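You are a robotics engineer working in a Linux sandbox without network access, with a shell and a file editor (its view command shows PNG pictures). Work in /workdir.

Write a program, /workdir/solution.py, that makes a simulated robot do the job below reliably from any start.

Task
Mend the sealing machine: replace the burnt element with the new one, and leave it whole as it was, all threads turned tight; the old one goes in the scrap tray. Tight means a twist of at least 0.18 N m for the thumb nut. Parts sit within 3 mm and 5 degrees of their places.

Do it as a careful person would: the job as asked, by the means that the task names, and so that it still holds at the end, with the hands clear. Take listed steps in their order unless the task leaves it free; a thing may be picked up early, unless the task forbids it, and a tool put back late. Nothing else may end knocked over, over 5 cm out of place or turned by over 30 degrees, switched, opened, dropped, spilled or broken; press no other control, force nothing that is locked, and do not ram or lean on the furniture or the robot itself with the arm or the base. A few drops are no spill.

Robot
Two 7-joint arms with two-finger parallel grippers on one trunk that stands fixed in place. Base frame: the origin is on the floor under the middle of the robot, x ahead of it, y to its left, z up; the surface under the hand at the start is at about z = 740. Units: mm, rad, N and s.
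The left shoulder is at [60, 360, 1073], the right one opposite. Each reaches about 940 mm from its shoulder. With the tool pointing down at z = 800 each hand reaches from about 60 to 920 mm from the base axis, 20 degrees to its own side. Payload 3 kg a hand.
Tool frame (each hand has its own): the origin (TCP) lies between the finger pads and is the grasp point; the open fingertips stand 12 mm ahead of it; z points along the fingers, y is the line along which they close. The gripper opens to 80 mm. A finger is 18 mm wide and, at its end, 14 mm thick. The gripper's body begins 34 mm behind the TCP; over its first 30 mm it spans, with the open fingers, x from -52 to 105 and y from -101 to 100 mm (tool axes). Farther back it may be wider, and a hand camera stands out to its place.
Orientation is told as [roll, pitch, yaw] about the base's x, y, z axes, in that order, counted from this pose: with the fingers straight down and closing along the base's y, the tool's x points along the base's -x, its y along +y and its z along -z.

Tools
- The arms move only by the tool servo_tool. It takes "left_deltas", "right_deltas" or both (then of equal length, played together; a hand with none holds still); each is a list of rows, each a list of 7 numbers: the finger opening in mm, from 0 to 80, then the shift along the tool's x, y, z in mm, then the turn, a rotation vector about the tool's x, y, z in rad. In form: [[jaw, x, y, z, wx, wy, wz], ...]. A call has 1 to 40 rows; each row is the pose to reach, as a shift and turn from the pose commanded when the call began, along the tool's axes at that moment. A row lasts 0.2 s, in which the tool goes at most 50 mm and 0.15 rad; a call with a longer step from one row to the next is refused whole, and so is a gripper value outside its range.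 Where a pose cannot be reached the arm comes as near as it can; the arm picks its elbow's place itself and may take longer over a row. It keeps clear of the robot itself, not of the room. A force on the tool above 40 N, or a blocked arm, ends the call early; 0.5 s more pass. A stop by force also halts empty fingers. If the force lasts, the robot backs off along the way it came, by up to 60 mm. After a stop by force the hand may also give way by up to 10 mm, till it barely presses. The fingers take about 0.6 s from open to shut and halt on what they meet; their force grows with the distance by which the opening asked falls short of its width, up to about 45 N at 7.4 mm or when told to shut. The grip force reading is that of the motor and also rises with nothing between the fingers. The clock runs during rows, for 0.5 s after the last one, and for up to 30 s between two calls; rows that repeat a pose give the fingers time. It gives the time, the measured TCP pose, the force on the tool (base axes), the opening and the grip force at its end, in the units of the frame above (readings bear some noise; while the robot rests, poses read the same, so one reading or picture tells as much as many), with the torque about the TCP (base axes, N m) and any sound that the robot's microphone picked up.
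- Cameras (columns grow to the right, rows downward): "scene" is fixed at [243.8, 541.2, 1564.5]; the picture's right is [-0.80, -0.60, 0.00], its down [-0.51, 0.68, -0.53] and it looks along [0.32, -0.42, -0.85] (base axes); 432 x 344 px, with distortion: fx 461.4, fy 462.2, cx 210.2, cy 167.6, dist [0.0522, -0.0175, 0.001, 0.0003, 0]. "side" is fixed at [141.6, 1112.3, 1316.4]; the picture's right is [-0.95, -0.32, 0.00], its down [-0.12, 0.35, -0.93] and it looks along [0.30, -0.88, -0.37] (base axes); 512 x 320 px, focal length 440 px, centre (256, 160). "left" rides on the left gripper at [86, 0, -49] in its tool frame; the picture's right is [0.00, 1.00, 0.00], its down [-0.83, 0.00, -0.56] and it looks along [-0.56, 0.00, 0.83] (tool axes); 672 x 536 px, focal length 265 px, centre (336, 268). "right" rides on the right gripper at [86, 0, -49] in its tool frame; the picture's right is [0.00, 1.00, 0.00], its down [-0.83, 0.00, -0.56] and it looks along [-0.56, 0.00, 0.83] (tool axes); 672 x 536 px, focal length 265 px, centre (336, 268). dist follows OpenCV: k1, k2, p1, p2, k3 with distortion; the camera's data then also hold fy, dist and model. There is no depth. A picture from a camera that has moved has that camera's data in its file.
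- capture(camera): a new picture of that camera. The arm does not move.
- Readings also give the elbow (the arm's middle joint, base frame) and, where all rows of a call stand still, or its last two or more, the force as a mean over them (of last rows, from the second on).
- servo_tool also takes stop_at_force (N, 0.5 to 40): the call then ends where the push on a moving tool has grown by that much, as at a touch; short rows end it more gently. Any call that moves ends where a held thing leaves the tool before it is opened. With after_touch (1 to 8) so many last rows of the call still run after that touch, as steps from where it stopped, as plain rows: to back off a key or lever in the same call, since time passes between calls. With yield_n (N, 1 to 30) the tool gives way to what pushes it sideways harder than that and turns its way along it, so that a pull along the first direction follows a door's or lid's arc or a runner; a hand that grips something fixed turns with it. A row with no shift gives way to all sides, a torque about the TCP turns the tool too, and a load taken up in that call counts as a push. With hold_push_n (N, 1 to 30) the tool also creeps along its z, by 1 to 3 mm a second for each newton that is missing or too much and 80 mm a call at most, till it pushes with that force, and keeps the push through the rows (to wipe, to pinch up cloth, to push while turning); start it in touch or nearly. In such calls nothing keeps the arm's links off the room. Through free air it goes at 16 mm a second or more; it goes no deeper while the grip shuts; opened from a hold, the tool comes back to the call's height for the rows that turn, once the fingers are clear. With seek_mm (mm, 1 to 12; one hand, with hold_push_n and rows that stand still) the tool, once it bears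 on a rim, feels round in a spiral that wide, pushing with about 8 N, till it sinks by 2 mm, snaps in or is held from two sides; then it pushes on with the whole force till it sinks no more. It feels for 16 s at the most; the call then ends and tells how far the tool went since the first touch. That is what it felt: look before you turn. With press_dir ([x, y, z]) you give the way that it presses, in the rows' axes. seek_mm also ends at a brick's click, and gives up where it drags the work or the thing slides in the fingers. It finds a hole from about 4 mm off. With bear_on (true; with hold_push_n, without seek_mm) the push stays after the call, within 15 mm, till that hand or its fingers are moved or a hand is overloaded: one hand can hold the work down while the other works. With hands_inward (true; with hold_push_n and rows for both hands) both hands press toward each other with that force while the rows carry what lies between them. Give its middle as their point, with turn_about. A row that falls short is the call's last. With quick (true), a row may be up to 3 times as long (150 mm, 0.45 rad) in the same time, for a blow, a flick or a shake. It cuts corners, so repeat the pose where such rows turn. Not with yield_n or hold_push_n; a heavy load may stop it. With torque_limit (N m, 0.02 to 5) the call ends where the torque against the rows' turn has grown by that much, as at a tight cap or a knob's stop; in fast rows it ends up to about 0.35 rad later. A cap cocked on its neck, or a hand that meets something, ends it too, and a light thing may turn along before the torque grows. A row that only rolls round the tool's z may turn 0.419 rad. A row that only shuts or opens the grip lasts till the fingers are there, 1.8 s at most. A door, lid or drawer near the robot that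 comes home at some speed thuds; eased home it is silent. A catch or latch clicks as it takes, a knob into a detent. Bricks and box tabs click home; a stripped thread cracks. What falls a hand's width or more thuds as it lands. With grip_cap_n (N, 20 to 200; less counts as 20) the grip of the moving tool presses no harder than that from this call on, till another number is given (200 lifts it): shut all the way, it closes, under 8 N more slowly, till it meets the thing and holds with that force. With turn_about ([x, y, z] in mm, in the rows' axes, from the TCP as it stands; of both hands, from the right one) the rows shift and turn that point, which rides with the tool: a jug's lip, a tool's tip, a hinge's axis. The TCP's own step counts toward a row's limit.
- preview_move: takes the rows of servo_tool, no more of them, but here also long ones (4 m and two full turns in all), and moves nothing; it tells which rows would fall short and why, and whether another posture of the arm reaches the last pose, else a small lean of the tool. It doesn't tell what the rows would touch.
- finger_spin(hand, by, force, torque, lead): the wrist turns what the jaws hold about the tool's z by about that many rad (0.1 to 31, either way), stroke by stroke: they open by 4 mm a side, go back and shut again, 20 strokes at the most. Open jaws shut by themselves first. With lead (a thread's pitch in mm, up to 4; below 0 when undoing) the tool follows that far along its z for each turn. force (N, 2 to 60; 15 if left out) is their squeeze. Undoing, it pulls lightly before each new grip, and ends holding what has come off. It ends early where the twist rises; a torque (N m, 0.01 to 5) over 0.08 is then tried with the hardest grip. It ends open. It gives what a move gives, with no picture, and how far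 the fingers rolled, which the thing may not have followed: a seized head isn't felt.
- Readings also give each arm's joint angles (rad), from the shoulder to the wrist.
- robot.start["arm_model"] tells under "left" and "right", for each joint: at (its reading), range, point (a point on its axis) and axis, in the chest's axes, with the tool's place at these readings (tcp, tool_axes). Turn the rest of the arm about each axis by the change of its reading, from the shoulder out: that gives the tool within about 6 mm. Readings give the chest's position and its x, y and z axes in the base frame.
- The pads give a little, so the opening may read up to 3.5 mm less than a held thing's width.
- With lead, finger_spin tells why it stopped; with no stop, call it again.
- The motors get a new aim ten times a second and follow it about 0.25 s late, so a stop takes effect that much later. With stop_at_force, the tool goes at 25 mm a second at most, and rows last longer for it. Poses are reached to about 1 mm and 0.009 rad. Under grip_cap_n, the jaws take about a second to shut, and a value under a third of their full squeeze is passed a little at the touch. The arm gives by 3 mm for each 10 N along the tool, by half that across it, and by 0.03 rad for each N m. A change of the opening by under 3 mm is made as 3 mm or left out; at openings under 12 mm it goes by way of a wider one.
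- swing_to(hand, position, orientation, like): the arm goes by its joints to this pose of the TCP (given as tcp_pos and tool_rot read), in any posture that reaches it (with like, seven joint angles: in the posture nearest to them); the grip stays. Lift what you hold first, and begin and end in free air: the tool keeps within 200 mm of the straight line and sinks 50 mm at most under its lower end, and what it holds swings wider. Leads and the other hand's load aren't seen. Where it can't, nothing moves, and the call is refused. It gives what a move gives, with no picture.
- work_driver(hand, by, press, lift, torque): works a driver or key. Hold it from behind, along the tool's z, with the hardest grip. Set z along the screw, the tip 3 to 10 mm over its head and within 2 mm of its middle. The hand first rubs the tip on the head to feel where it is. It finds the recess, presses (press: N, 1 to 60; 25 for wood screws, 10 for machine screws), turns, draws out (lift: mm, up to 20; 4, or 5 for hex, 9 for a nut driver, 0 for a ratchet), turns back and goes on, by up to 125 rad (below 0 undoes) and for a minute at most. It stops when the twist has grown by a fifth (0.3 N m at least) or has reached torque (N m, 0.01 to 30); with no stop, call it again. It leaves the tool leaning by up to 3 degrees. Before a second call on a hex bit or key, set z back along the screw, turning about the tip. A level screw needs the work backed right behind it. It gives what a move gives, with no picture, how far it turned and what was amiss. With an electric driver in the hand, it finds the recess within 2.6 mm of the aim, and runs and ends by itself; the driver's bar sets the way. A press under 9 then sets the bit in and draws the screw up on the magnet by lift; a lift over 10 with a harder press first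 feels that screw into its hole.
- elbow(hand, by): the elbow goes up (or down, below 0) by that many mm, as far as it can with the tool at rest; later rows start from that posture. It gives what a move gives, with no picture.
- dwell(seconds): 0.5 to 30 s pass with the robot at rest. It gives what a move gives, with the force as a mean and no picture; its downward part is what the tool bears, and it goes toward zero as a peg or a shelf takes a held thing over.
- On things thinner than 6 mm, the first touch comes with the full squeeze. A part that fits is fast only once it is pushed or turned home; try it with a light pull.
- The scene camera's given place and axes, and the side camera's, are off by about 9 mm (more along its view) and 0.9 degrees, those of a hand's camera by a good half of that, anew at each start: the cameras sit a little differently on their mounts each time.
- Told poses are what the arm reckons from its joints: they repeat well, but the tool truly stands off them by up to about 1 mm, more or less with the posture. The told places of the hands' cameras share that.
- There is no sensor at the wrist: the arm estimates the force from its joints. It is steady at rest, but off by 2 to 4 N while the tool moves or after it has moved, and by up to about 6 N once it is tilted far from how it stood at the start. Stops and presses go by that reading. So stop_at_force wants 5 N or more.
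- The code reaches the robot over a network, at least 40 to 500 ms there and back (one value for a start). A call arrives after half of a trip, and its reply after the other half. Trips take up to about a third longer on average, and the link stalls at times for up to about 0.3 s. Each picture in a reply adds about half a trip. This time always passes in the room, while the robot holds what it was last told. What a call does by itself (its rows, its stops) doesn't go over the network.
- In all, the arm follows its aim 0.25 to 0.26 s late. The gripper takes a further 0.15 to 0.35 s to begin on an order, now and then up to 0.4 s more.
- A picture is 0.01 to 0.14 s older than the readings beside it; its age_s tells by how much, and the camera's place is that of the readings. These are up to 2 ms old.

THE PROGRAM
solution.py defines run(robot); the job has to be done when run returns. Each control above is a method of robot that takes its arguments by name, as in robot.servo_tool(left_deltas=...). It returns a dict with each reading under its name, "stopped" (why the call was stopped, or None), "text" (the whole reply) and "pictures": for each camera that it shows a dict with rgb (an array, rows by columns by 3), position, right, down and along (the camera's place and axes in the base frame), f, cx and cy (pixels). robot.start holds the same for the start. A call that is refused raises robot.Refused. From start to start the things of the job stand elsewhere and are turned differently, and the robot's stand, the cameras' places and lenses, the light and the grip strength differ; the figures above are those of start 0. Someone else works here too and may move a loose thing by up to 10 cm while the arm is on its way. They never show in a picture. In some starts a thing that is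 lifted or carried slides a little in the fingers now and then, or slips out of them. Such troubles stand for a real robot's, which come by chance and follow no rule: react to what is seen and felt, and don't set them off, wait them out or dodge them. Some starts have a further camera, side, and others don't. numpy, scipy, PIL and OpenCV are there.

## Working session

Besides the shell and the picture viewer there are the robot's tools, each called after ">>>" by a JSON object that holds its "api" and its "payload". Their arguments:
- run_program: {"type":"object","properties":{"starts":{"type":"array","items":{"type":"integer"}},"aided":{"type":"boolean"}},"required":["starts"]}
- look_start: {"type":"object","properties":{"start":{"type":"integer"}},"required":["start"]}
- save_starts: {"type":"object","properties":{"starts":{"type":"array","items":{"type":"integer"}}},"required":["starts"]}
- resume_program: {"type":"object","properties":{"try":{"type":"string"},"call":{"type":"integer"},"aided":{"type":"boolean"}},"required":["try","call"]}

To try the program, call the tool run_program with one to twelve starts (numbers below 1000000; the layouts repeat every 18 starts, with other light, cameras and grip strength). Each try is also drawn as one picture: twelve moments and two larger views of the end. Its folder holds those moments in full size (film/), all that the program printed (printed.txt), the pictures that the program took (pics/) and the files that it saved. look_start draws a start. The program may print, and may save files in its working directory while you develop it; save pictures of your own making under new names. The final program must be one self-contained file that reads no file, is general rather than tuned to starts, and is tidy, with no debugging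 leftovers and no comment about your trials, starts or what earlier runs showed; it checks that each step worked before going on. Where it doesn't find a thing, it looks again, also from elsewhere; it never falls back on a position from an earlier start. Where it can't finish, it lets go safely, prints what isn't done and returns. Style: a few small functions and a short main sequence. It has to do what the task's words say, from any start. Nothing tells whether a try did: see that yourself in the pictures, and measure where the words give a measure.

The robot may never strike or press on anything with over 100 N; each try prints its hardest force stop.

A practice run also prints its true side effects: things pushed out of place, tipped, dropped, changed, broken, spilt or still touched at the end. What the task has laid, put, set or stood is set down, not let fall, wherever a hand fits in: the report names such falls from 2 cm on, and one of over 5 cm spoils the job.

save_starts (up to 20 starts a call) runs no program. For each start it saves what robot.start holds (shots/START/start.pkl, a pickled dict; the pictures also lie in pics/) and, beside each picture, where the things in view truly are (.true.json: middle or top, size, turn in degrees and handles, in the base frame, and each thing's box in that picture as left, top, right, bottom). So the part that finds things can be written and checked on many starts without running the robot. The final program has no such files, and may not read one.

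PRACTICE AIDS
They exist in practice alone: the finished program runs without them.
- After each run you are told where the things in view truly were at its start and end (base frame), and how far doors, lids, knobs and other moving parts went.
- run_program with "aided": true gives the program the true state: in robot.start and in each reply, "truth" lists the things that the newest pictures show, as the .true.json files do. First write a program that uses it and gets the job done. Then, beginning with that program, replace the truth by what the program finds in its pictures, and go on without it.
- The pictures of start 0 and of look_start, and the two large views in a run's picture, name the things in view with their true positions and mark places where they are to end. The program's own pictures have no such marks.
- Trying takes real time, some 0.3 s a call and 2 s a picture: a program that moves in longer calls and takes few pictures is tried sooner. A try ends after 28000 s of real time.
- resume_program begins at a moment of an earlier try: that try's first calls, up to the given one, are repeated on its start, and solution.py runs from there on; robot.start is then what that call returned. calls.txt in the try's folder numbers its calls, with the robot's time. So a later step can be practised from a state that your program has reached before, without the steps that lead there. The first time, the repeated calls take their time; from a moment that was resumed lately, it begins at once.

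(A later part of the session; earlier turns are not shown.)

```bash
cd /workdir && cat src/6_job.py; cat dev/patch.py dev/lib.py dev/lg.py dev/build.sh
```

```text
# ---------------------------------------------------------------- the job

BED = 798
THREAD = 6
TIGHT = 0.25
SEEN, SURE = 0.45, 0.6
ROUGHLY = [20, 20, 10, 0.08, 0.015, 0.015]
CLOSELY = [3, 3, 0.5, 0.02, 0.003, 0.003]
PERCHED = [4, 4, 6, 0.03, 0.06, 0.02]
IN_HAND = [8, 1, 5, 0.01, 0.1, 0.01]


def persist(action, *arguments, tries=5):
    """Call action, and again when it meets with trouble."""
    for left in reversed(range(tries)):
        try:
            return action(*arguments)
        except Trouble as trouble:
            if not left:
                raise
            print(f"Trying again: {trouble}.")


class Bench:
    """The two hands, and all that is known of the things before them."""

    def __init__(self, robot):
        self.hands = left, right = Hand(robot, "left", 1), Hand(robot, "right", -1)
        self.machine = Thing("machine", MACHINE, "blue", BED, symmetry=1)
        self.tray = Thing("scrap tray", TRAY, "red")
        self.rest = Thing("spares rest", [block(110, 25, (0, 16))], "orange")
        self.arm = Part("press arm", ARM, "blue and black", right, pose(z=13, yaw=np.pi), 30,
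                        pose(-5, 0, 25), 32, symmetry=1)
        self.nuts = [Part("thumb nut", NUT, "brass", hand, pose(x, 0, 5 + THREAD, yaw), 10,
                          pose(z=14.5), 24.6, symmetry=8)
                     for hand, x, yaw in ((right, 117, np.pi), (left, -117, 0))]
        self.frame = Part("clamp frame", FRAME, "steel", left, pose(z=2), 19, pose(-28, 0, 14), 47.6)
        self.cover = Part("tape cover", COVER, "orange", left, pose(), 12, pose(z=16), 20.7, 20)
        self.old = Part("burnt element", ELEMENT, "dark", right, HALF_TURN, 14, pose(z=14.5), 13.3, 20)
        self.new = Part("new element", ELEMENT, "white", left, pose(), 14, pose(-12, 0, 14.5), 13.3, 20,
                        height=TABLE + 16)
        self.parts = [self.arm, *self.nuts, self.frame, self.cover, self.old, self.new]
        for part in self.parts[:-1]:
            part.carrier, part.offset = self.machine, part.seat @ pose(z=-THREAD * (part in self.nuts))
        self.chart = None

    def known(self):
        return [t for t in (self.machine, self.tray, self.rest, *self.parts) if t.offset is not None]

    def pieces(self, thing):
        """Offsets and solids of thing and of the parts that it bears."""
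        return [(np.eye(4), thing.solids)] + [(p.offset, p.solids) for p in self.parts if p.carrier is thing]

    # ------------------------------------------------------------ finding things

    def spot(self, view, thing):
        """Look for a free-standing thing where it was, and then all over the picture."""
        held = [(part.pose, part.solids) for part in self.parts if part.carrier is view.hand]
        spread = np.array(ROUGHLY) * ([1, 1, 1, 1, 1, 1] if thing is self.machine else [1, 0.6, 0.2, 1, 1, 1])

        def refit(guess):
            return fit(view, guess, self.pieces(thing), spread, held)

        best = (None, 0) if thing.offset is None else refit(thing.pose)
        if best[1] < SURE:
            best = max([best, *map(refit, candidates(view, thing, thing.height))], key=itemgetter(1))
        if best[1] < SEEN:
            return False
        place = level(best[0], BED) if thing is self.machine else best[0]
        before = place if thing.offset is None else thing.pose
        thing.put(max(place @ thing.turns(), key=lambda turned: turned[:, 0] @ before[:, 0]))
        return True

    def refine(self, view, thing, spread):
        """Measure a thing's pose where it is known to within spread."""
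        others = [(t.pose, t.solids) for t in self.known() if t is not thing]
        place, quality = fit(view, thing.pose, [(np.eye(4), thing.solids)], spread, others)
        if quality < SEEN:
            raise Trouble(f"the {thing.name} is not where it was")
        thing.put(level(place, BED) if thing is self.machine else place, thing.carrier)

    def search(self, hand, thing):
        """Look for thing from high up, from one place after another."""
        lookouts = [hand.home, pose(386, 120 * hand.side, 1110), pose(560, 300 * hand.side, 1080),
                    pose(520, 120 * hand.side, 1080, -0.6 * hand.side)]
        for lookout in lookouts[1:] + lookouts[:1] if thing is self.machine else lookouts:
            hand.travel(lookout)
            view = hand.look()
            if self.spot(view, thing):
                return view
        raise Trouble(f"the {thing.name} is not to be seen")

    def locate(self, hand, thing, stand):
        """Find thing from close by. stand is where the hand looks from, in the thing's frame."""
        for _ in range(4):
            expected = thing.pose
            hand.travel(level(expected @ stand, CARRY))
            view = hand.look()
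            if not self.spot(view, thing):
                self.search(hand, thing)
            elif thing.apart(expected, thing.pose) < 25:
                self.refine(view, thing, CLOSELY if thing is self.machine else PERCHED)
                return view
        raise Trouble(f"the {thing.name} is not seen clearly")

    def calibrate(self, hand):
        """Find how the camera truly sits, from views of the machine from opposite sides."""
        machine, marks = self.machine, [[117, 0, 0], [-117, 0, 0], [0, 60, 0], [0, -60, 0]]
        views = [self.search(hand, machine)]
        for yaw in np.pi / 2, -np.pi / 2:
            hand.move(machine.pose @ pose(z=127, yaw=yaw))
            views.append(hand.look())
            if not self.spot(views[-1], machine):
                raise Trouble("the machine is not where it was")

        def mismatch(values):
            mount, place = pose(*values[:6]), machine.pose @ pose(*values[6:8], 0, values[8])
            gaps = [weight * apply(view.told @ mount @ sight - place, marks).ravel()
                    for view, sight, weight in zip(views, sights, (0.3, 1, 1))]
            return np.r_[np.concatenate(gaps), values[:6] / [20, 20, 20, 0.03, 0.03, 0.03]]

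        for spread in ROUGHLY, [2, 2, 2, 0.01, 0.005, 0.005]:
            sights = [inv(v.camera) @ fit(v, machine.pose, self.pieces(machine), spread)[0] for v in views]
            result = least_squares(mismatch, np.zeros(9), x_scale="jac")
            hand.mount = pose(*result.x[:6])
            machine.put(machine.pose @ pose(*result.x[6:8], 0, result.x[8]))
        if np.abs(result.fun[:-6]).max() > 1.5:
            hand.mount = np.eye(4)
            raise Trouble("the views of the machine do not agree")

    def survey(self):
        self.withdraw()
        for hand, thing in zip(self.hands, (self.new, self.tray)):
            hand.cast = table_colour(hand.look())
            persist(self.calibrate, hand)
            self.search(hand, thing)
            hand.travel(hand.home)
        self.rest.put(level(self.new.pose, TABLE))

    # ------------------------------------------------------------ handling parts

    def withdraw(self):
        for hand in self.hands:
            if norm(hand.pose - hand.home) > 10:
                hand.travel(hand.home)
            if hand.jaw < 80:
                hand.grip(80)

    def measure(self, view, part):
        """Measure a part's pose, after that of the machine if it sits on it."""
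        if part.carrier is self.machine:
            self.refine(view, self.machine, CLOSELY)
        self.refine(view, part, PERCHED)

    def grasp_pose(self, part):
        """The hand's pose on a part. A nut is always gripped at the height of its thread's end."""
        grasp = part.pose @ part.grip
        if part.carrier is self.machine:
            return level(grasp, max(grasp[2, 3], BED + (part.seat @ part.grip)[2, 3]))
        return level(grasp)

    def check_hold(self, part, view=None):
        """Make sure that part is in the fingers, and measure how it lies in them."""
        hand = part.hand
        view = view or hand.look()
        if abs(hand.width - part.width) > 4:
            part.put(level(part.pose, TABLE))
            raise Trouble(f"the {part.name} is not in the fingers")
        self.refine(view, part, IN_HAND)

    def reach_for(self, part):
        """Bring the open fingers round a part."""
        hand, stand = part.hand, part.grip @ pose(40 * (part in self.nuts))
        if part.carrier is self.machine:
            self.refine(self.locate(hand, self.machine, part.seat @ stand), part, PERCHED)
        else:
            places = part.pose @ part.turns()
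            room = np.minimum(self.chart.room(hand, places @ part.grip), 20)
            part.put(places[(room + 15 * (np.arange(len(room)) == 0)).argmax()])
            self.locate(hand, part, stand)
        grasp = self.grasp_pose(part)
        hand.jaw = part.width + 20
        hand.move(level(grasp, max(grasp[2, 3] + 40, CARRY - 20)))
        hand.move(pose(z=38) @ grasp, 20)
        hand.move(grasp, 4, stop_at_force=8)
        self.measure(hand.look(), part)
        if norm((hand.pose - self.grasp_pose(part))[:3, 3]) > 4:
            raise Trouble(f"the fingers did not get round the {part.name}")
        hand.settle(self.grasp_pose(part), 40)

    def take(self, part):
        hand = part.hand
        self.reach_for(part)
        if part in self.nuts and part.carrier is self.machine:
            self.unscrew(part)
        else:
            hand.grip(0, part.squeeze)
        if abs(hand.width - part.width) > 4:
            hand.grip(part.width + 20)
            raise Trouble(f"the fingers missed the {part.name}")
        part.put(hand.pose @ inv(part.grip), hand)
        hand.rise(part.entry, 2)
        hand.rise(CARRY - hand.pose[2, 3])
        self.check_hold(part)

    def lower(self, part, place, carrier=None):
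        """Set part down from just above place, and let go of it once it is there."""
        hand = part.hand
        hand.settle(place @ inv(part.offset), part.high[0])
        hand.rise((place - part.pose)[2, 3] - 4, 1, stop_at_force=6)
        if (part.pose - place)[2, 3] > 2.5:
            hand.rise(part.entry, 4)
            raise Trouble(f"the {part.name} does not go down")
        hand.grip(part.width + 10, part.squeeze)
        part.put(place, carrier)

    def lay(self, part, place):
        hand = part.hand
        hand.travel(level(place @ inv(part.offset), CARRY))
        self.check_hold(part)
        hand.move(pose(z=12) @ place @ inv(part.offset), 15)
        self.lower(part, place)
        hand.rise(CARRY - hand.pose[2, 3])
        self.measure(hand.look(), part)

    def unscrew(self, nut):
        """Turn a nut till a light pull lifts it. It stays in the fingers."""
        hand, opening = nut.hand, nut.width + 10
        start = self.grasp_pose(nut) @ pose(yaw=STROKE / 2)
        strokes = int((nut.seat - nut.offset)[2, 3] * 2 * np.pi / STROKE) + 2
        hand.grip(opening)
        for _ in range(6):
            hand.move(start)
            hand.settle(start, 0)
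            hand.twirl(strokes, 1, opening)
            before = hand.pose
            hand.rise(3, 1, stop_at_force=12)
            if (hand.pose - before)[2, 3] > 1.6:
                return
            hand.grip(opening)
            strokes = 4
        raise Trouble("a thumb nut does not come off")

    def tighten(self, nut):
        """Run a nut down. The twist is the torque in the grip less that with the fingers open."""
        hand, opening = nut.hand, nut.width + 10
        middle = self.grasp_pose(nut)
        strokes = int((nut.offset[2, 3] - 5) * 2 * np.pi / STROKE) - 4
        hand.grip(opening)
        hand.move(middle @ pose(yaw=-STROKE / 2))
        hand.settle(middle @ pose(yaw=-STROKE / 2), 0)
        hand.twirl(strokes, -1, opening)
        hand.grip(opening)
        for _ in range(30):
            hand.move(middle @ pose(yaw=0.35))
            hand.grip(0)
            hand.move(hand.pose @ pose(yaw=-0.7), torque_limit=0.35)
            gripping = hand.torque
            hand.grip(opening)
            if gripping - hand.torque > TIGHT:
                nut.offset = nut.seat @ pose(z=-THREAD)
                return
        raise Trouble("a thumb nut does not get tight")

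    # ------------------------------------------------------------ the steps

    def prepare(self, hand):
        """Clear the bench of both hands and chart the table on this hand's side."""
        self.withdraw()
        self.chart = Chart(hand.look(), self.known())

    def park(self, part):
        if part.carrier is not part.hand:
            self.prepare(part.hand)
            self.take(part)
        self.lay(part, self.chart.free_place(part))

    def scrap(self, part):
        hand, spots = part.hand, np.array([t @ pose(x, 0, 4) for x in (0, 12, -12) for t in self.tray.turns()])

        def room(grip):
            return np.minimum(self.chart.room(hand, self.tray.pose @ spots @ grip), 30)

        if part.carrier is not hand:
            self.prepare(hand)
            part.grip = max((pose(x, 0, 14.5) for x in (0, 30, -30, 65)), key=lambda grip: room(grip).max())
            self.take(part)
        self.locate(hand, self.tray, spots[room(part.grip).argmax()] @ pose(part.grip[0, 3], 60))
        self.lay(part, level(self.tray.pose, TABLE) @ spots[room(part.grip).argmax()])

    def refit(self, part):
        hand, machine = part.hand, self.machine
        if part.carrier is not hand:
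            self.prepare(hand)
            self.take(part)
        self.check_hold(part, self.locate(hand, machine, pose(y=-60) @ part.seat @ part.grip))
        hand.move(level(machine.pose @ part.seat @ inv(part.offset), CARRY))
        hand.move(machine.pose @ pose(z=part.entry) @ part.seat @ inv(part.offset), 10)
        view = hand.look()
        self.check_hold(part, view)
        self.refine(view, machine, CLOSELY)
        self.lower(part, machine.pose @ part.seat, machine)
        if part in self.nuts:
            self.tighten(part)
        expected = part.offset
        hand.rise(40)
        self.measure(hand.look(), part)
        if part.apart(expected, part.offset) > 2.5:
            raise Trouble(f"the {part.name} does not sit right")


def run(robot):
    bench = Bench(robot)
    fittings = [bench.arm, *bench.nuts, bench.frame, bench.cover]
    steps = [(bench.park, part) for part in fittings] + [(bench.scrap, bench.old)]
    steps += [(bench.refit, part) for part in [bench.new, *fittings[::-1]]]
    try:
        bench.survey()
        while steps:
            persist(*steps[0])
            steps.pop(0)
    except (Trouble, robot.Refused) as trouble:
        print(f"Stopped: {trouble}. Not done:", ", ".join(f"{s.__name__} the {p.name}" for s, p in steps))
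    bench.withdraw()


# ---- development logging
import pickle, time, traceback
np.set_printoptions(suppress=True, precision=2, linewidth=200)
_S = np.array([1, 1, 1, 1e3, 1e3, 1e3]); _st = dict(n=0, calls=0, t=0, bench=None)
def _log(*a):
    with open('log.txt', 'a') as f: print(*a, file=f)
def _c(m): return ' '.join(f'{v:.1f}' for v in coords(m)[:3]) + ' | ' + ' '.join(f'{v:.0f}' for v in coords(m)[3:] * 1e3)
class _Robot:
    def __init__(s, r): s.r, s.start, s.Refused = r, r.start, r.Refused
    def servo_tool(s, **k):
        o = s.r.servo_tool(**k); _st['calls'] += 1; _st['t'] = o['time']; h = 'left' if 'left_deltas' in k else 'right'
        x = [l for l in o['text'].split('\n') if not l.startswith(('left', 'right', 'chest', 'time'))]
        _log(f"  c{_st['calls']} t{o['time']:.0f} {h[0]} n{len(k[h+'_deltas'])}", {a: b for a, b in k.items() if 'deltas' not in a} or '', o[h+'_tcp_pos'], o[h+'_tool_rot'][::-1], 'w', o[h+'_width'], 'F', o[h+'_force'], 'Tz', o[h+'_wrist_torque'][2], 'j3', o[h+'_joint angles'][2], 'ey', round(o[h+'_elbow'][1]), ('X ' + ' '.join(x)[:200]) if ''.join(x) else '')
        return o
    def swing_to(s, **k):
        o = s.r.swing_to(**k); _st['calls'] += 1; h = k['hand']
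        x = [l for l in o['text'].split('\n') if not l.startswith(('left', 'right', 'chest', 'time'))]
        _log(f"  c{_st['calls']} t{o['time']:.0f} {h[0]} swing", o[h+'_tcp_pos'], 'j3', o[h+'_joint angles'][2], ('X ' + ' '.join(x)[:200]) if ''.join(x) else ''); return o
    def capture(s, **k):
        o = s.r.capture(**k); _st['calls'] += 1; _st['truth'] = o.get('truth'); return o
_look = Hand.look
def look(self):
    v = _look(self); _st['n'] += 1; v.n = _st['n']; b = _st['bench']
    pic = dict(rgb=cv2.imencode('.png', v.rgb)[1], f=v.focal, cx=v.centre[0], cy=v.centre[1], position=v.told[:3, 3], right=v.told[:3, 0], down=v.told[:3, 1], along=v.told[:3, 2])
    pickle.dump(dict(pic=pic, pose=self.pose, width=self.width, mount=self.mount, cast=self.cast, truth=_st['truth'], hand=self.name, state=_state(b)), open(f'v{v.n}.pkl', 'wb'))
    _log(f"LOOK v{v.n} c{_st['calls']} {self.name}", _c(self.pose)); return v
Hand.look = look
def _all(b): return [b.machine, b.tray, b.rest, *b.parts]
def _state(b):
    return dict(things=[(None if t.carrier is None else t.carrier.name, None if t.offset is None else t.offset.tolist()) for t in _all(b)], grip=b.old.grip.tolist(),
                hands=[(h.mount.tolist(), list(map(float, h.cast)), h.bracket.tolist(), float(h.jaw)) for h in b.hands])
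_fit = fit
def fit(view, guess, pieces, spread, others=()):
    p, q = _fit(view, guess, pieces, spread, others)
    name = [t.name for t in _all(_st['bench']) if t.solids is pieces[0][1]][-1]
    _log(f"   FIT v{view.n} {name} s{spread[0]:.0f} q{q:.2f} at", _c(p), ' d', _c(inv(guess) @ p)); return p, q
def _traced(name):
    f = getattr(Bench, name)
    def g(self, *a):
        _st['bench'] = self
        _log(f"== {name} {getattr(a[0], 'name', '') if a else ''} c{_st['calls']} t{_st['t']:.0f} cpu{time.process_time():.0f}")
        if name in ('park', 'scrap', 'refit'): pickle.dump(_state(self), open(f"s{_st['calls']}.pkl", 'wb'))
        try: return f(self, *a)
        except Trouble as e: _log('!! TROUBLE', name, e); raise
        finally:
            if a and isinstance(a[0], Part) and a[0].offset is not None and name != 'tighten': _log('   ->', name, getattr(a[0].carrier, 'name', None), _c(a[0].offset))
    g.__name__ = name; setattr(Bench, name, g)
for _n in 'survey calibrate park scrap refit take tighten'.split(): _traced(_n)
_run = run
def run(robot):
    try: _run(_Robot(robot))
    except Exception: _log(traceback.format_exc()); raise
    _log('END', _st['t'], _st['calls'], time.process_time())
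import sys,glob,pickle,types
for f in sorted(glob.glob('/workdir/src/[1-6]_*.py')): exec(compile(open(f).read(),f,'exec'))
np.set_printoptions(suppress=True,precision=2,linewidth=170)
S=np.array([1,1,1,1e3,1e3,1e3])
def loadv(f,mount=np.eye(4),w=80,cast=(0,0)):
    d=pickle.load(open('/workdir/runs/'+f+'.pkl','rb'))
    P=d['pose'] if 'pose' in d else np.block([[d['R']@np.diag([-1,1,-1]),d['p'][:,None]],[0,0,0,1]])
    h=types.SimpleNamespace(pose=P,width=d.get('width',w),mount=d.get('mount',mount),cast=np.array(d.get('cast',cast),float))
    if d['pic']['rgb'].ndim<3: d['pic']['rgb']=cv2.imdecode(d['pic']['rgb'],1)
    v=View(d['pic'],h); v.truth=d.get('truth'); v.d=d; return v
def draw(v,bodies,others=(),z=2,crop=True):
    pts=v.project(v.outline(bodies,others)[0])[0]; im=v.rgb[...,::-1]
    lo,hi=(np.maximum(pts.min(0)-12,0).astype(int),np.minimum(pts.max(0)+12,[672,536]).astype(int)) if crop else (np.array([0,0]),np.array([672,536]))
    im=cv2.resize(im[lo[1]:hi[1],lo[0]:hi[0]],None,fx=z,fy=z,interpolation=cv2.INTER_CUBIC)
    for q in (pts-lo+.5)*z-.5: cv2.circle(im,(int(q[0]*16),int(q[1]*16)),14,(0,255,0),-1,cv2.LINE_AA,4)
    return im[::-1,::-1]
def tile(ims,W=2000,out='/workdir/v.png'):
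    rows=[];cur=[];w=0
    for im in ims:
        if w+im.shape[1]>W and cur: rows.append(cur); cur=[]; w=0
        cur.append(im); w+=im.shape[1]
    rows.append(cur); W=max(sum(i.shape[1] for i in r) for r in rows); o_=[]
    for r in rows:
        h=max(i.shape[0] for i in r); o=np.zeros((h,W,3),np.uint8); x=0
        for i in r: o[:i.shape[0],x:x+i.shape[1]]=i; x+=i.shape[1]
        o_.append(o)
    cv2.imwrite(out,np.vstack(o_))
def tr(v,name): return [t for t in v.truth if t['name']==name and 'centre' in t]
WHOLE=[(pose(),MACHINE),(pose(),COVER),(pose(z=2),FRAME),(pose(117,0,5),NUT),(pose(-117,0,5),NUT),(pose(z=13,yaw=np.pi),ARM)]
def fake():
    d={}
    for h in ('left','right'): d.update({h+'_tcp_pos':[400,0,1000],h+'_tool_rot':[0,0,0],h+'_width':80,h+'_wrist_torque':[0,0,0],h+'_joint angles':[0]*7})
    d['pictures']={h:dict(position=[0,0,0],right=[1,0,0],down=[0,1,0],along=[0,0,1]) for h in ('left','right')}
    return types.SimpleNamespace(start=d)
def allof(b): return [b.machine,b.tray,b.rest,*b.parts]
def restore(b,st):
    who={'left':b.hands[0],'right':b.hands[1],'machine':b.machine,None:None}
    for t,(c,o) in zip(allof(b),st['things']): t.carrier=who[c]; t.offset=None if o is None else np.array(o)
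    b.old.grip=np.array(st['grip'])
    for h,(m,c,br,j) in zip(b.hands,st['hands']): h.mount,h.cast,h.bracket,h.jaw=np.array(m),np.array(c),np.array(br),j
def lb(run,n):
    v=loadv(f'{run}/v{n}'); b=Bench(fake()); restore(b,v.d['state']); h=b.hands[v.d['hand']=='right']; h.pose,h.width=v.d['pose'],v.d['width']; v.hand=h; v.n=n; return b,v
def show(b,v,things,z=1,crop=False):
    return draw(v,[(t.pose,t.solids) for t in things],[(t.pose,t.solids) for t in b.known() if t not in things],z=z,crop=crop)
def c(m): return ' '.join(f'{v:.1f}' for v in coords(m)[:3]) + ' | ' + ' '.join(f'{v:.0f}' for v in coords(m)[3:] * 1e3)
import sys,re
run=sys.argv[1]; mode=sys.argv[2] if len(sys.argv)>2 else 'f'; a=int(sys.argv[3]) if len(sys.argv)>3 else 0; b=int(sys.argv[4]) if len(sys.argv)>4 else 10**9
c=0
for l in open(f'/workdir/runs/{run}/log.txt'):
    l=l.rstrip(); m=re.search(r'\bc(\d+)\b',l)
    if m: c=int(m[1])
    if not a<=c<=b: continue
    if l.startswith('  c'):
        if mode!='a' and not (' X ' in l or 'stop_at' in l): continue
        l=re.sub(r"[\[\],{}']",'',l); l=re.sub(r'stops so far.*?(stopped|$)',r'\1',l); l=l.replace('stop_at_force:','saf').replace('grip_cap_n:','cap').replace('torque_limit:','tl'); l=re.sub(r' ey -?\d+','',l)[:190]
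    if l.startswith('LOOK') and mode!='a': continue
    if mode=='s' and ('FIT' in l or l.startswith('  c')): continue
    print(l.replace('FIT ','').replace('   ',' '))
cd /workdir; cat src/[1-6]_*.py > solution.py; [ "$1" = clean ] || cat dev/patch.py >> solution.py; python3 -c "import solution" 
```

```bash
cd /workdir && ls runs; grep -l finger_spin runs/*/calls.txt; grep -h -A1 finger_spin runs/*/calls.txt | cut -c1-260 | head -40; ls dev
```

```text
002_start0
003_start0
004_start0
005_start0
006_start0
007_start0
008_start0
009_start0
010_start1
010_start2
010_start3
010_start4
010_start5
010_start6
011_start1
011_start13
011_start14
011_start16
011_start4
011_start9
012_start0
013_start0
014_start0
015_start0
016_start0
017_start0
018_start0
019_start0
019_start1
019_start14
019_start4
runs/004_start0/calls.txt
53 72.9 s finger_spin
54 73.0 s capture
55 92.1 s finger_spin
56 92.2 s capture
57 154.8 s finger_spin
58 154.8 s capture
P1.pkl
P2.pkl
P3.pkl
base.py
build.sh
cal011.pkl
e1.py
e2.py
e3.py
e4.py
e5.py
e6.py
e7.py
e8.py
fit1.py
fit2.py
fit3.py
fit4.py
g1.py
lg.py
lib.py
meas.py
mont.py
patch.py
t1.py
t2.py
t3.py
t4.py
t5.py
t6.py
t7.py
t8.py
util.py
x1.py
```

```bash
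cd /workdir && python3 dev/lg.py 019_start4 s | tail -40; python3 dev/lg.py 019_start4 a 405 470 | cut -c1-150
```

```text
 -> take left 0.0 -0.4 -16.1 | -1 -0 3
 -> park None 579.1 227.5 740.0 | -2379 -4 3
== scrap burnt element c209 t594 cpu29
== take burnt element c214 t605 cpu30
 -> take right -0.0 -0.1 -15.9 | -2 -2 0
 -> scrap None 653.5 -236.6 744.4 | 2934 2 1
== refit new element c248 t668 cpu33
== take new element c253 t679 cpu33
 -> take left 12.9 -0.6 -14.0 | 2 -3 1
 -> refit machine -0.3 0.5 0.9 | -1 2 0
== refit tape cover c284 t739 cpu35
== take tape cover c290 t752 cpu36
 -> take left 1.2 -0.5 -15.2 | -0 -1 0
 -> refit machine -0.2 0.7 0.5 | -4 -2 1
== refit clamp frame c314 t797 cpu38
== take clamp frame c320 t810 cpu38
 -> take left 28.2 -0.4 -13.1 | -0 -3 -6
 -> refit machine 0.7 0.3 2.7 | -3 -6 -7
== refit thumb nut c348 t866 cpu42
== take thumb nut c354 t879 cpu42
 -> take left -0.5 -0.3 -13.5 | 0 -4 1
== tighten thumb nut c378 t923 cpu43
!! TROUBLE tighten a thumb nut does not get tight
!! TROUBLE refit a thumb nut does not get tight
 -> refit machine -117.0 0.0 11.0 | 0 0 0
== refit thumb nut c508 t1226 cpu44
== take thumb nut c515 t1240 cpu45
 -> take left 0.1 -0.4 -17.2 | 0 6 1
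!! TROUBLE refit the thumb nut does not go down
 -> refit left -0.1 -0.5 -17.1 | 0 6 0
== refit thumb nut c553 t1410 cpu49
!! TROUBLE refit the thumb nut does not go down
 -> refit left -0.1 -0.5 -17.1 | 0 4 0
== refit thumb nut c563 t1426 cpu50
!! TROUBLE refit the thumb nut does not go down
 -> refit left -0.2 -0.5 -17.1 | 0 3 -0
== refit thumb nut c574 t1443 cpu51
!! TROUBLE refit the thumb nut does not go down
 -> refit left -0.1 -0.5 -17.1 | 0 2 -0
END 1470.0 588 51.282546943
  c405 t1043 l n8  748.3 151.1 823.7 -1.971 -0.005 0.002 w 34.4 F 2.6 0.7 -1.3 Tz -0.2 j3 -0.045
  c406 t1045 l n2 cap 200 748.0 151.3 823.6 -1.971 -0.005 0.002 w 24.4 F 0.8 1.2 -1.3 Tz -0.13 j3 -0.045
  c407 t1048 l n8 tl 0.35 748.1 151.0 823.5 -2.669 0.0 0.0 w 24.4 F 2.7 -0.1 -1.6 Tz -0.18 j3 0.068
  c408 t1049 l n2 cap 200 748.1 151.0 823.5 -2.667 0.0 0.0 w 34.2 F 2.4 0.1 -1.6 Tz -0.15 j3 0.068
  c409 t1052 l n8  747.9 151.6 823.6 -1.971 -0.002 0.002 w 34.2 F 2.5 0.8 -0.5 Tz -0.09 j3 -0.045
  c410 t1053 l n2 cap 200 748.1 151.5 823.6 -1.971 -0.002 0.002 w 24.6 F 3.3 0.3 -0.6 Tz -0.1 j3 -0.045
  c411 t1055 l n8 tl 0.35 748.4 151.2 823.5 -2.674 0.0 0.002 w 24.6 F 4.4 -1.4 -1.7 Tz -0.05 j3 0.07
  c412 t1057 l n2 cap 200 747.9 152.1 823.4 -2.674 0.0 0.002 w 34.6 F 3.0 0.1 -1.9 Tz -0.18 j3 0.07
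  c413 t1059 l n8  748.6 151.3 823.8 -1.965 -0.002 -0.002 w 34.6 F 2.1 1.7 -2.1 Tz -0.28 j3 -0.045
  c414 t1061 l n2 cap 200 748.1 151.5 823.7 -1.965 -0.002 -0.002 w 24.4 F -0.1 2.4 -1.7 Tz -0.14 j3 -0.045
  c415 t1063 l n8 tl 0.35 748.5 151.1 823.6 -2.669 0.001 0.0 w 24.4 F 2.1 1.0 -1.5 Tz -0.3 j3 0.07
  c416 t1065 l n2 cap 200 748.4 151.2 823.7 -2.669 0.001 0.0 w 34.2 F 1.8 1.5 -1.5 Tz -0.29 j3 0.07
  c417 t1067 l n8  748.0 150.9 823.8 -1.968 -0.002 0.002 w 34.2 F 2.9 1.6 -1.9 Tz -0.09 j3 -0.044
  c418 t1068 l n2 cap 200 747.9 151.0 823.9 -1.968 -0.002 0.002 w 24.4 F 2.6 1.8 -1.9 Tz -0.09 j3 -0.044
  c419 t1071 l n8 tl 0.35 748.0 150.8 823.8 -2.672 0.0 0.002 w 24.4 F 2.7 0.5 -1.2 Tz -0.09 j3 0.072
  c420 t1072 l n2 cap 200 748.1 150.8 823.8 -2.672 0.0 0.002 w 34.2 F 2.3 0.9 -1.2 Tz -0.08 j3 0.072
  c421 t1074 l n8  748.6 152.3 823.1 -1.965 -0.002 -0.003 w 34.2 F 1.2 1.3 -0.7 Tz -0.18 j3 -0.044
  c422 t1076 l n2 cap 200 748.4 152.3 823.1 -1.967 -0.002 -0.004 w 24.6 F 0.5 1.5 -0.5 Tz -0.19 j3 -0.044
  c423 t1078 l n8 tl 0.35 748.8 152.1 823.0 -2.265 0.0 -0.004 w 24.6 F 1.1 1.1 -1.9 Tz -0.14 j3 0.016 X stopped in row 3 (left hand): the torque grew 
  c424 t1079 l n2 cap 200 748.9 152.1 823.1 -2.265 0.0 -0.004 w 34.6 F 1.5 1.0 -1.9 Tz -0.12 j3 0.016
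  c425 t1081 l n5  748.2 150.9 823.6 -1.976 -0.002 -0.004 w 34.6 F 2.8 -0.1 -1.4 Tz -0.1 j3 -0.03
  c426 t1082 l n2 cap 200 747.9 151.0 823.6 -1.967 -0.002 -0.005 w 24.2 F 0.9 0.8 -0.4 Tz 0.01 j3 -0.031
  c427 t1085 l n8 tl 0.35 748.0 150.8 823.5 -2.667 -0.004 -0.002 w 24.2 F 2.3 0.5 -1.3 Tz -0.04 j3 0.11
  c428 t1086 l n2 cap 200 748.0 150.9 823.5 -2.675 -0.003 -0.002 w 34.2 F 3.1 0.8 -1.4 Tz -0.07 j3 0.112
  c429 t1088 l n8  748.2 151.8 823.6 -1.971 -0.002 0.003 w 34.2 F 2.1 0.6 -1.3 Tz -0.17 j3 -0.03
  c430 t1090 l n2 cap 200 748.3 151.9 823.6 -1.971 -0.002 0.003 w 24.6 F 2.7 0.6 -1.4 Tz -0.19 j3 -0.03
  c431 t1094 l n8 tl 0.35 748.7 151.3 823.5 -2.671 0.002 0.004 w 24.6 F 3.7 -0.3 -1.1 Tz -0.24 j3 0.112
  c432 t1095 l n2 cap 200 748.4 152.2 823.6 -2.671 0.002 0.004 w 34.6 F 1.8 1.8 -1.8 Tz -0.14 j3 0.112
  c433 t1097 l n8  747.9 151.1 823.7 -1.965 0.0 -0.002 w 34.6 F 2.4 1.7 -1.7 Tz -0.01 j3 -0.037
  c434 t1099 l n2 cap 200 747.8 151.2 823.8 -1.967 0.0 -0.002 w 24.4 F 1.5 2.1 -1.5 Tz -0.02 j3 -0.037
  c435 t1101 l n8 tl 0.35 747.9 151.1 823.7 -2.669 0.002 0.0 w 24.4 F 1.6 1.1 -0.2 Tz -0.05 j3 0.105
  c436 t1103 l n2 cap 200 747.9 151.1 823.7 -2.669 0.002 0.0 w 34.4 F 1.8 1.5 -0.2 Tz -0.02 j3 0.105
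  c437 t1105 l n8  747.8 151.5 823.4 -1.97 -0.002 0.0 w 34.4 F 1.7 0.8 -1.7 Tz -0.02 j3 -0.04
  c438 t1106 l n2 cap 200 747.9 151.5 823.5 -1.97 -0.002 0.0 w 24.2 F 1.6 0.9 -1.1 Tz -0.02 j3 -0.04
  c439 t1109 l n8 tl 0.35 748.1 151.2 823.4 -2.676 0.0 0.0 w 24.2 F 4.6 -3.0 -0.7 Tz -0.13 j3 0.101
  c440 t1110 l n2 cap 200 748.1 151.5 823.3 -2.667 0.0 0.0 w 34.2 F 2.6 0.1 -1.2 Tz -0.2 j3 0.099
  c441 t1113 l n8  748.1 151.6 823.5 -1.971 -0.004 0.0 w 34.2 F 2.0 0.5 -0.8 Tz -0.13 j3 -0.012
  c442 t1114 l n2 cap 200 748.1 151.6 823.6 -1.971 -0.004 0.0 w 24.6 F 1.6 0.5 -0.9 Tz -0.07 j3 -0.012
  c443 t1117 l n8 tl 0.35 748.4 151.3 823.5 -2.672 -0.002 0.0 w 24.6 F 2.2 0.8 -1.0 Tz -0.01 j3 0.101
  c444 t1118 l n2 cap 200 748.4 151.3 823.5 -2.672 -0.002 0.0 w 34.6 F 2.1 1.1 -1.0 Tz 0.02 j3 0.101
  c445 t1121 l n8  747.6 152.1 823.7 -1.972 0.004 0.0 w 34.6 F 2.1 0.1 -0.5 Tz -0.01 j3 -0.017
  c446 t1122 l n2 cap 200 747.7 152.1 823.7 -1.972 0.004 0.0 w 24.4 F 2.6 0.3 -0.6 Tz 0.08 j3 -0.017
  c447 t1124 l n8 tl 0.35 748.0 151.6 823.6 -2.67 0.005 0.0 w 24.4 F 2.6 0.0 -1.5 Tz -0.03 j3 0.098
  c448 t1126 l n2 cap 200 748.0 151.6 823.6 -2.67 0.005 0.0 w 34.4 F 1.9 0.5 -1.4 Tz -0.08 j3 0.098
  c449 t1128 l n8  747.8 151.6 823.6 -1.972 -0.003 -0.005 w 34.4 F 2.3 1.3 -2.0 Tz -0.07 j3 -0.016
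  c450 t1130 l n2 cap 200 747.6 151.7 823.6 -1.972 -0.003 -0.005 w 24.4 F 1.3 1.6 -1.7 Tz -0.06 j3 -0.014
  c451 t1133 l n8 tl 0.35 747.9 151.5 823.5 -2.522 0.0 -0.003 w 24.2 F 2.4 1.3 -0.8 Tz -0.11 j3 0.072 X stopped in row 6 (left hand): the torque grew 
  c452 t1134 l n2 cap 200 747.9 151.5 823.5 -2.52 0.0 -0.003 w 34.2 F 2.3 1.4 -0.9 Tz -0.02 j3 0.072
  c453 t1137 l n7  748.0 151.9 823.6 -1.971 -0.004 -0.002 w 34.2 F 1.7 0.1 -1.6 Tz -0.11 j3 -0.017
  c454 t1138 l n2 cap 200 747.8 152.0 823.5 -1.971 -0.004 -0.002 w 24.2 F 0.6 0.7 -1.7 Tz -0.07 j3 -0.017
  c455 t1139 l n8 tl 0.35 747.6 151.4 823.5 -2.058 -0.002 -0.003 w 24.2 F 0.8 1.1 -2.8 Tz -0.14 j3 0.003 X stopped in row 3 (left hand): the torque gr
  c456 t1141 l n2 cap 200 747.6 151.4 823.5 -2.054 -0.002 -0.003 w 34.2 F 0.8 0.5 -2.8 Tz -0.03 j3 0.003
  c457 t1142 l n3  748.6 151.2 823.2 -1.971 -0.002 -0.004 w 34.2 F 1.1 0.7 -1.4 Tz 0.02 j3 -0.01
  c458 t1144 l n2 cap 200 748.1 151.4 823.1 -1.972 -0.002 -0.004 w 24.4 F -1.1 1.6 -0.9 Tz -0.12 j3 -0.01
  c459 t1145 l n8 tl 0.35 748.3 151.7 823.2 -2.121 -0.002 -0.005 w 24.2 F 1.0 0.6 -0.1 Tz -0.3 j3 0.023 X stopped in row 3 (left hand): the torque gre
  c460 t1146 l n2 cap 200 748.4 151.7 823.2 -2.119 -0.002 -0.005 w 34.2 F 1.5 0.1 -0.1 Tz -0.25 j3 0.023
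  c461 t1148 l n4  747.8 151.4 823.1 -1.97 0.003 0.0 w 34.2 F 3.5 1.4 -1.4 Tz -0.22 j3 -0.005
  c462 t1150 l n2 cap 200 748.0 151.4 823.1 -1.97 0.003 0.002 w 24.4 F 4.2 1.2 -1.5 Tz -0.23 j3 -0.005
  c463 t1151 l n8 tl 0.35 747.9 151.3 823.1 -2.129 0.0 -0.003 w 24.2 F 0.5 1.3 0.0 Tz -0.13 j3 0.031 X stopped in row 3 (left hand): the torque grew b
  c464 t1152 l n2 cap 200 748.0 151.3 823.1 -2.129 0.0 -0.003 w 34.2 F 1.2 0.4 -0.8 Tz -0.07 j3 0.031
  c465 t1154 l n4  748.0 151.5 823.1 -1.974 0.0 -0.003 w 34.2 F 2.3 1.4 -0.7 Tz -0.08 j3 0.007
  c466 t1156 l n2 cap 200 747.9 151.6 823.0 -1.965 -0.002 -0.003 w 24.4 F 1.7 1.4 -0.6 Tz 0.09 j3 0.005
  c467 t1157 l n8 tl 0.35 748.4 151.6 823.1 -2.304 0.002 0.0 w 24.4 F 2.1 0.9 -1.0 Tz -0.18 j3 0.073 X stopped in row 4 (left hand): the torque grew b
  c468 t1158 l n2 cap 200 748.4 151.6 823.1 -2.304 0.002 0.0 w 34.2 F 2.7 1.1 -1.0 Tz -0.14 j3 0.073
  c469 t1160 l n5  748.4 151.5 823.5 -1.967 0.0 0.0 w 34.2 F 1.2 1.1 0.0 Tz -0.27 j3 0.017
  c470 t1162 l n2 cap 200 748.2 151.7 823.4 -1.967 0.0 -0.002 w 24.6 F 1.3 1.2 0.2 Tz -0.24 j3 0.017
```

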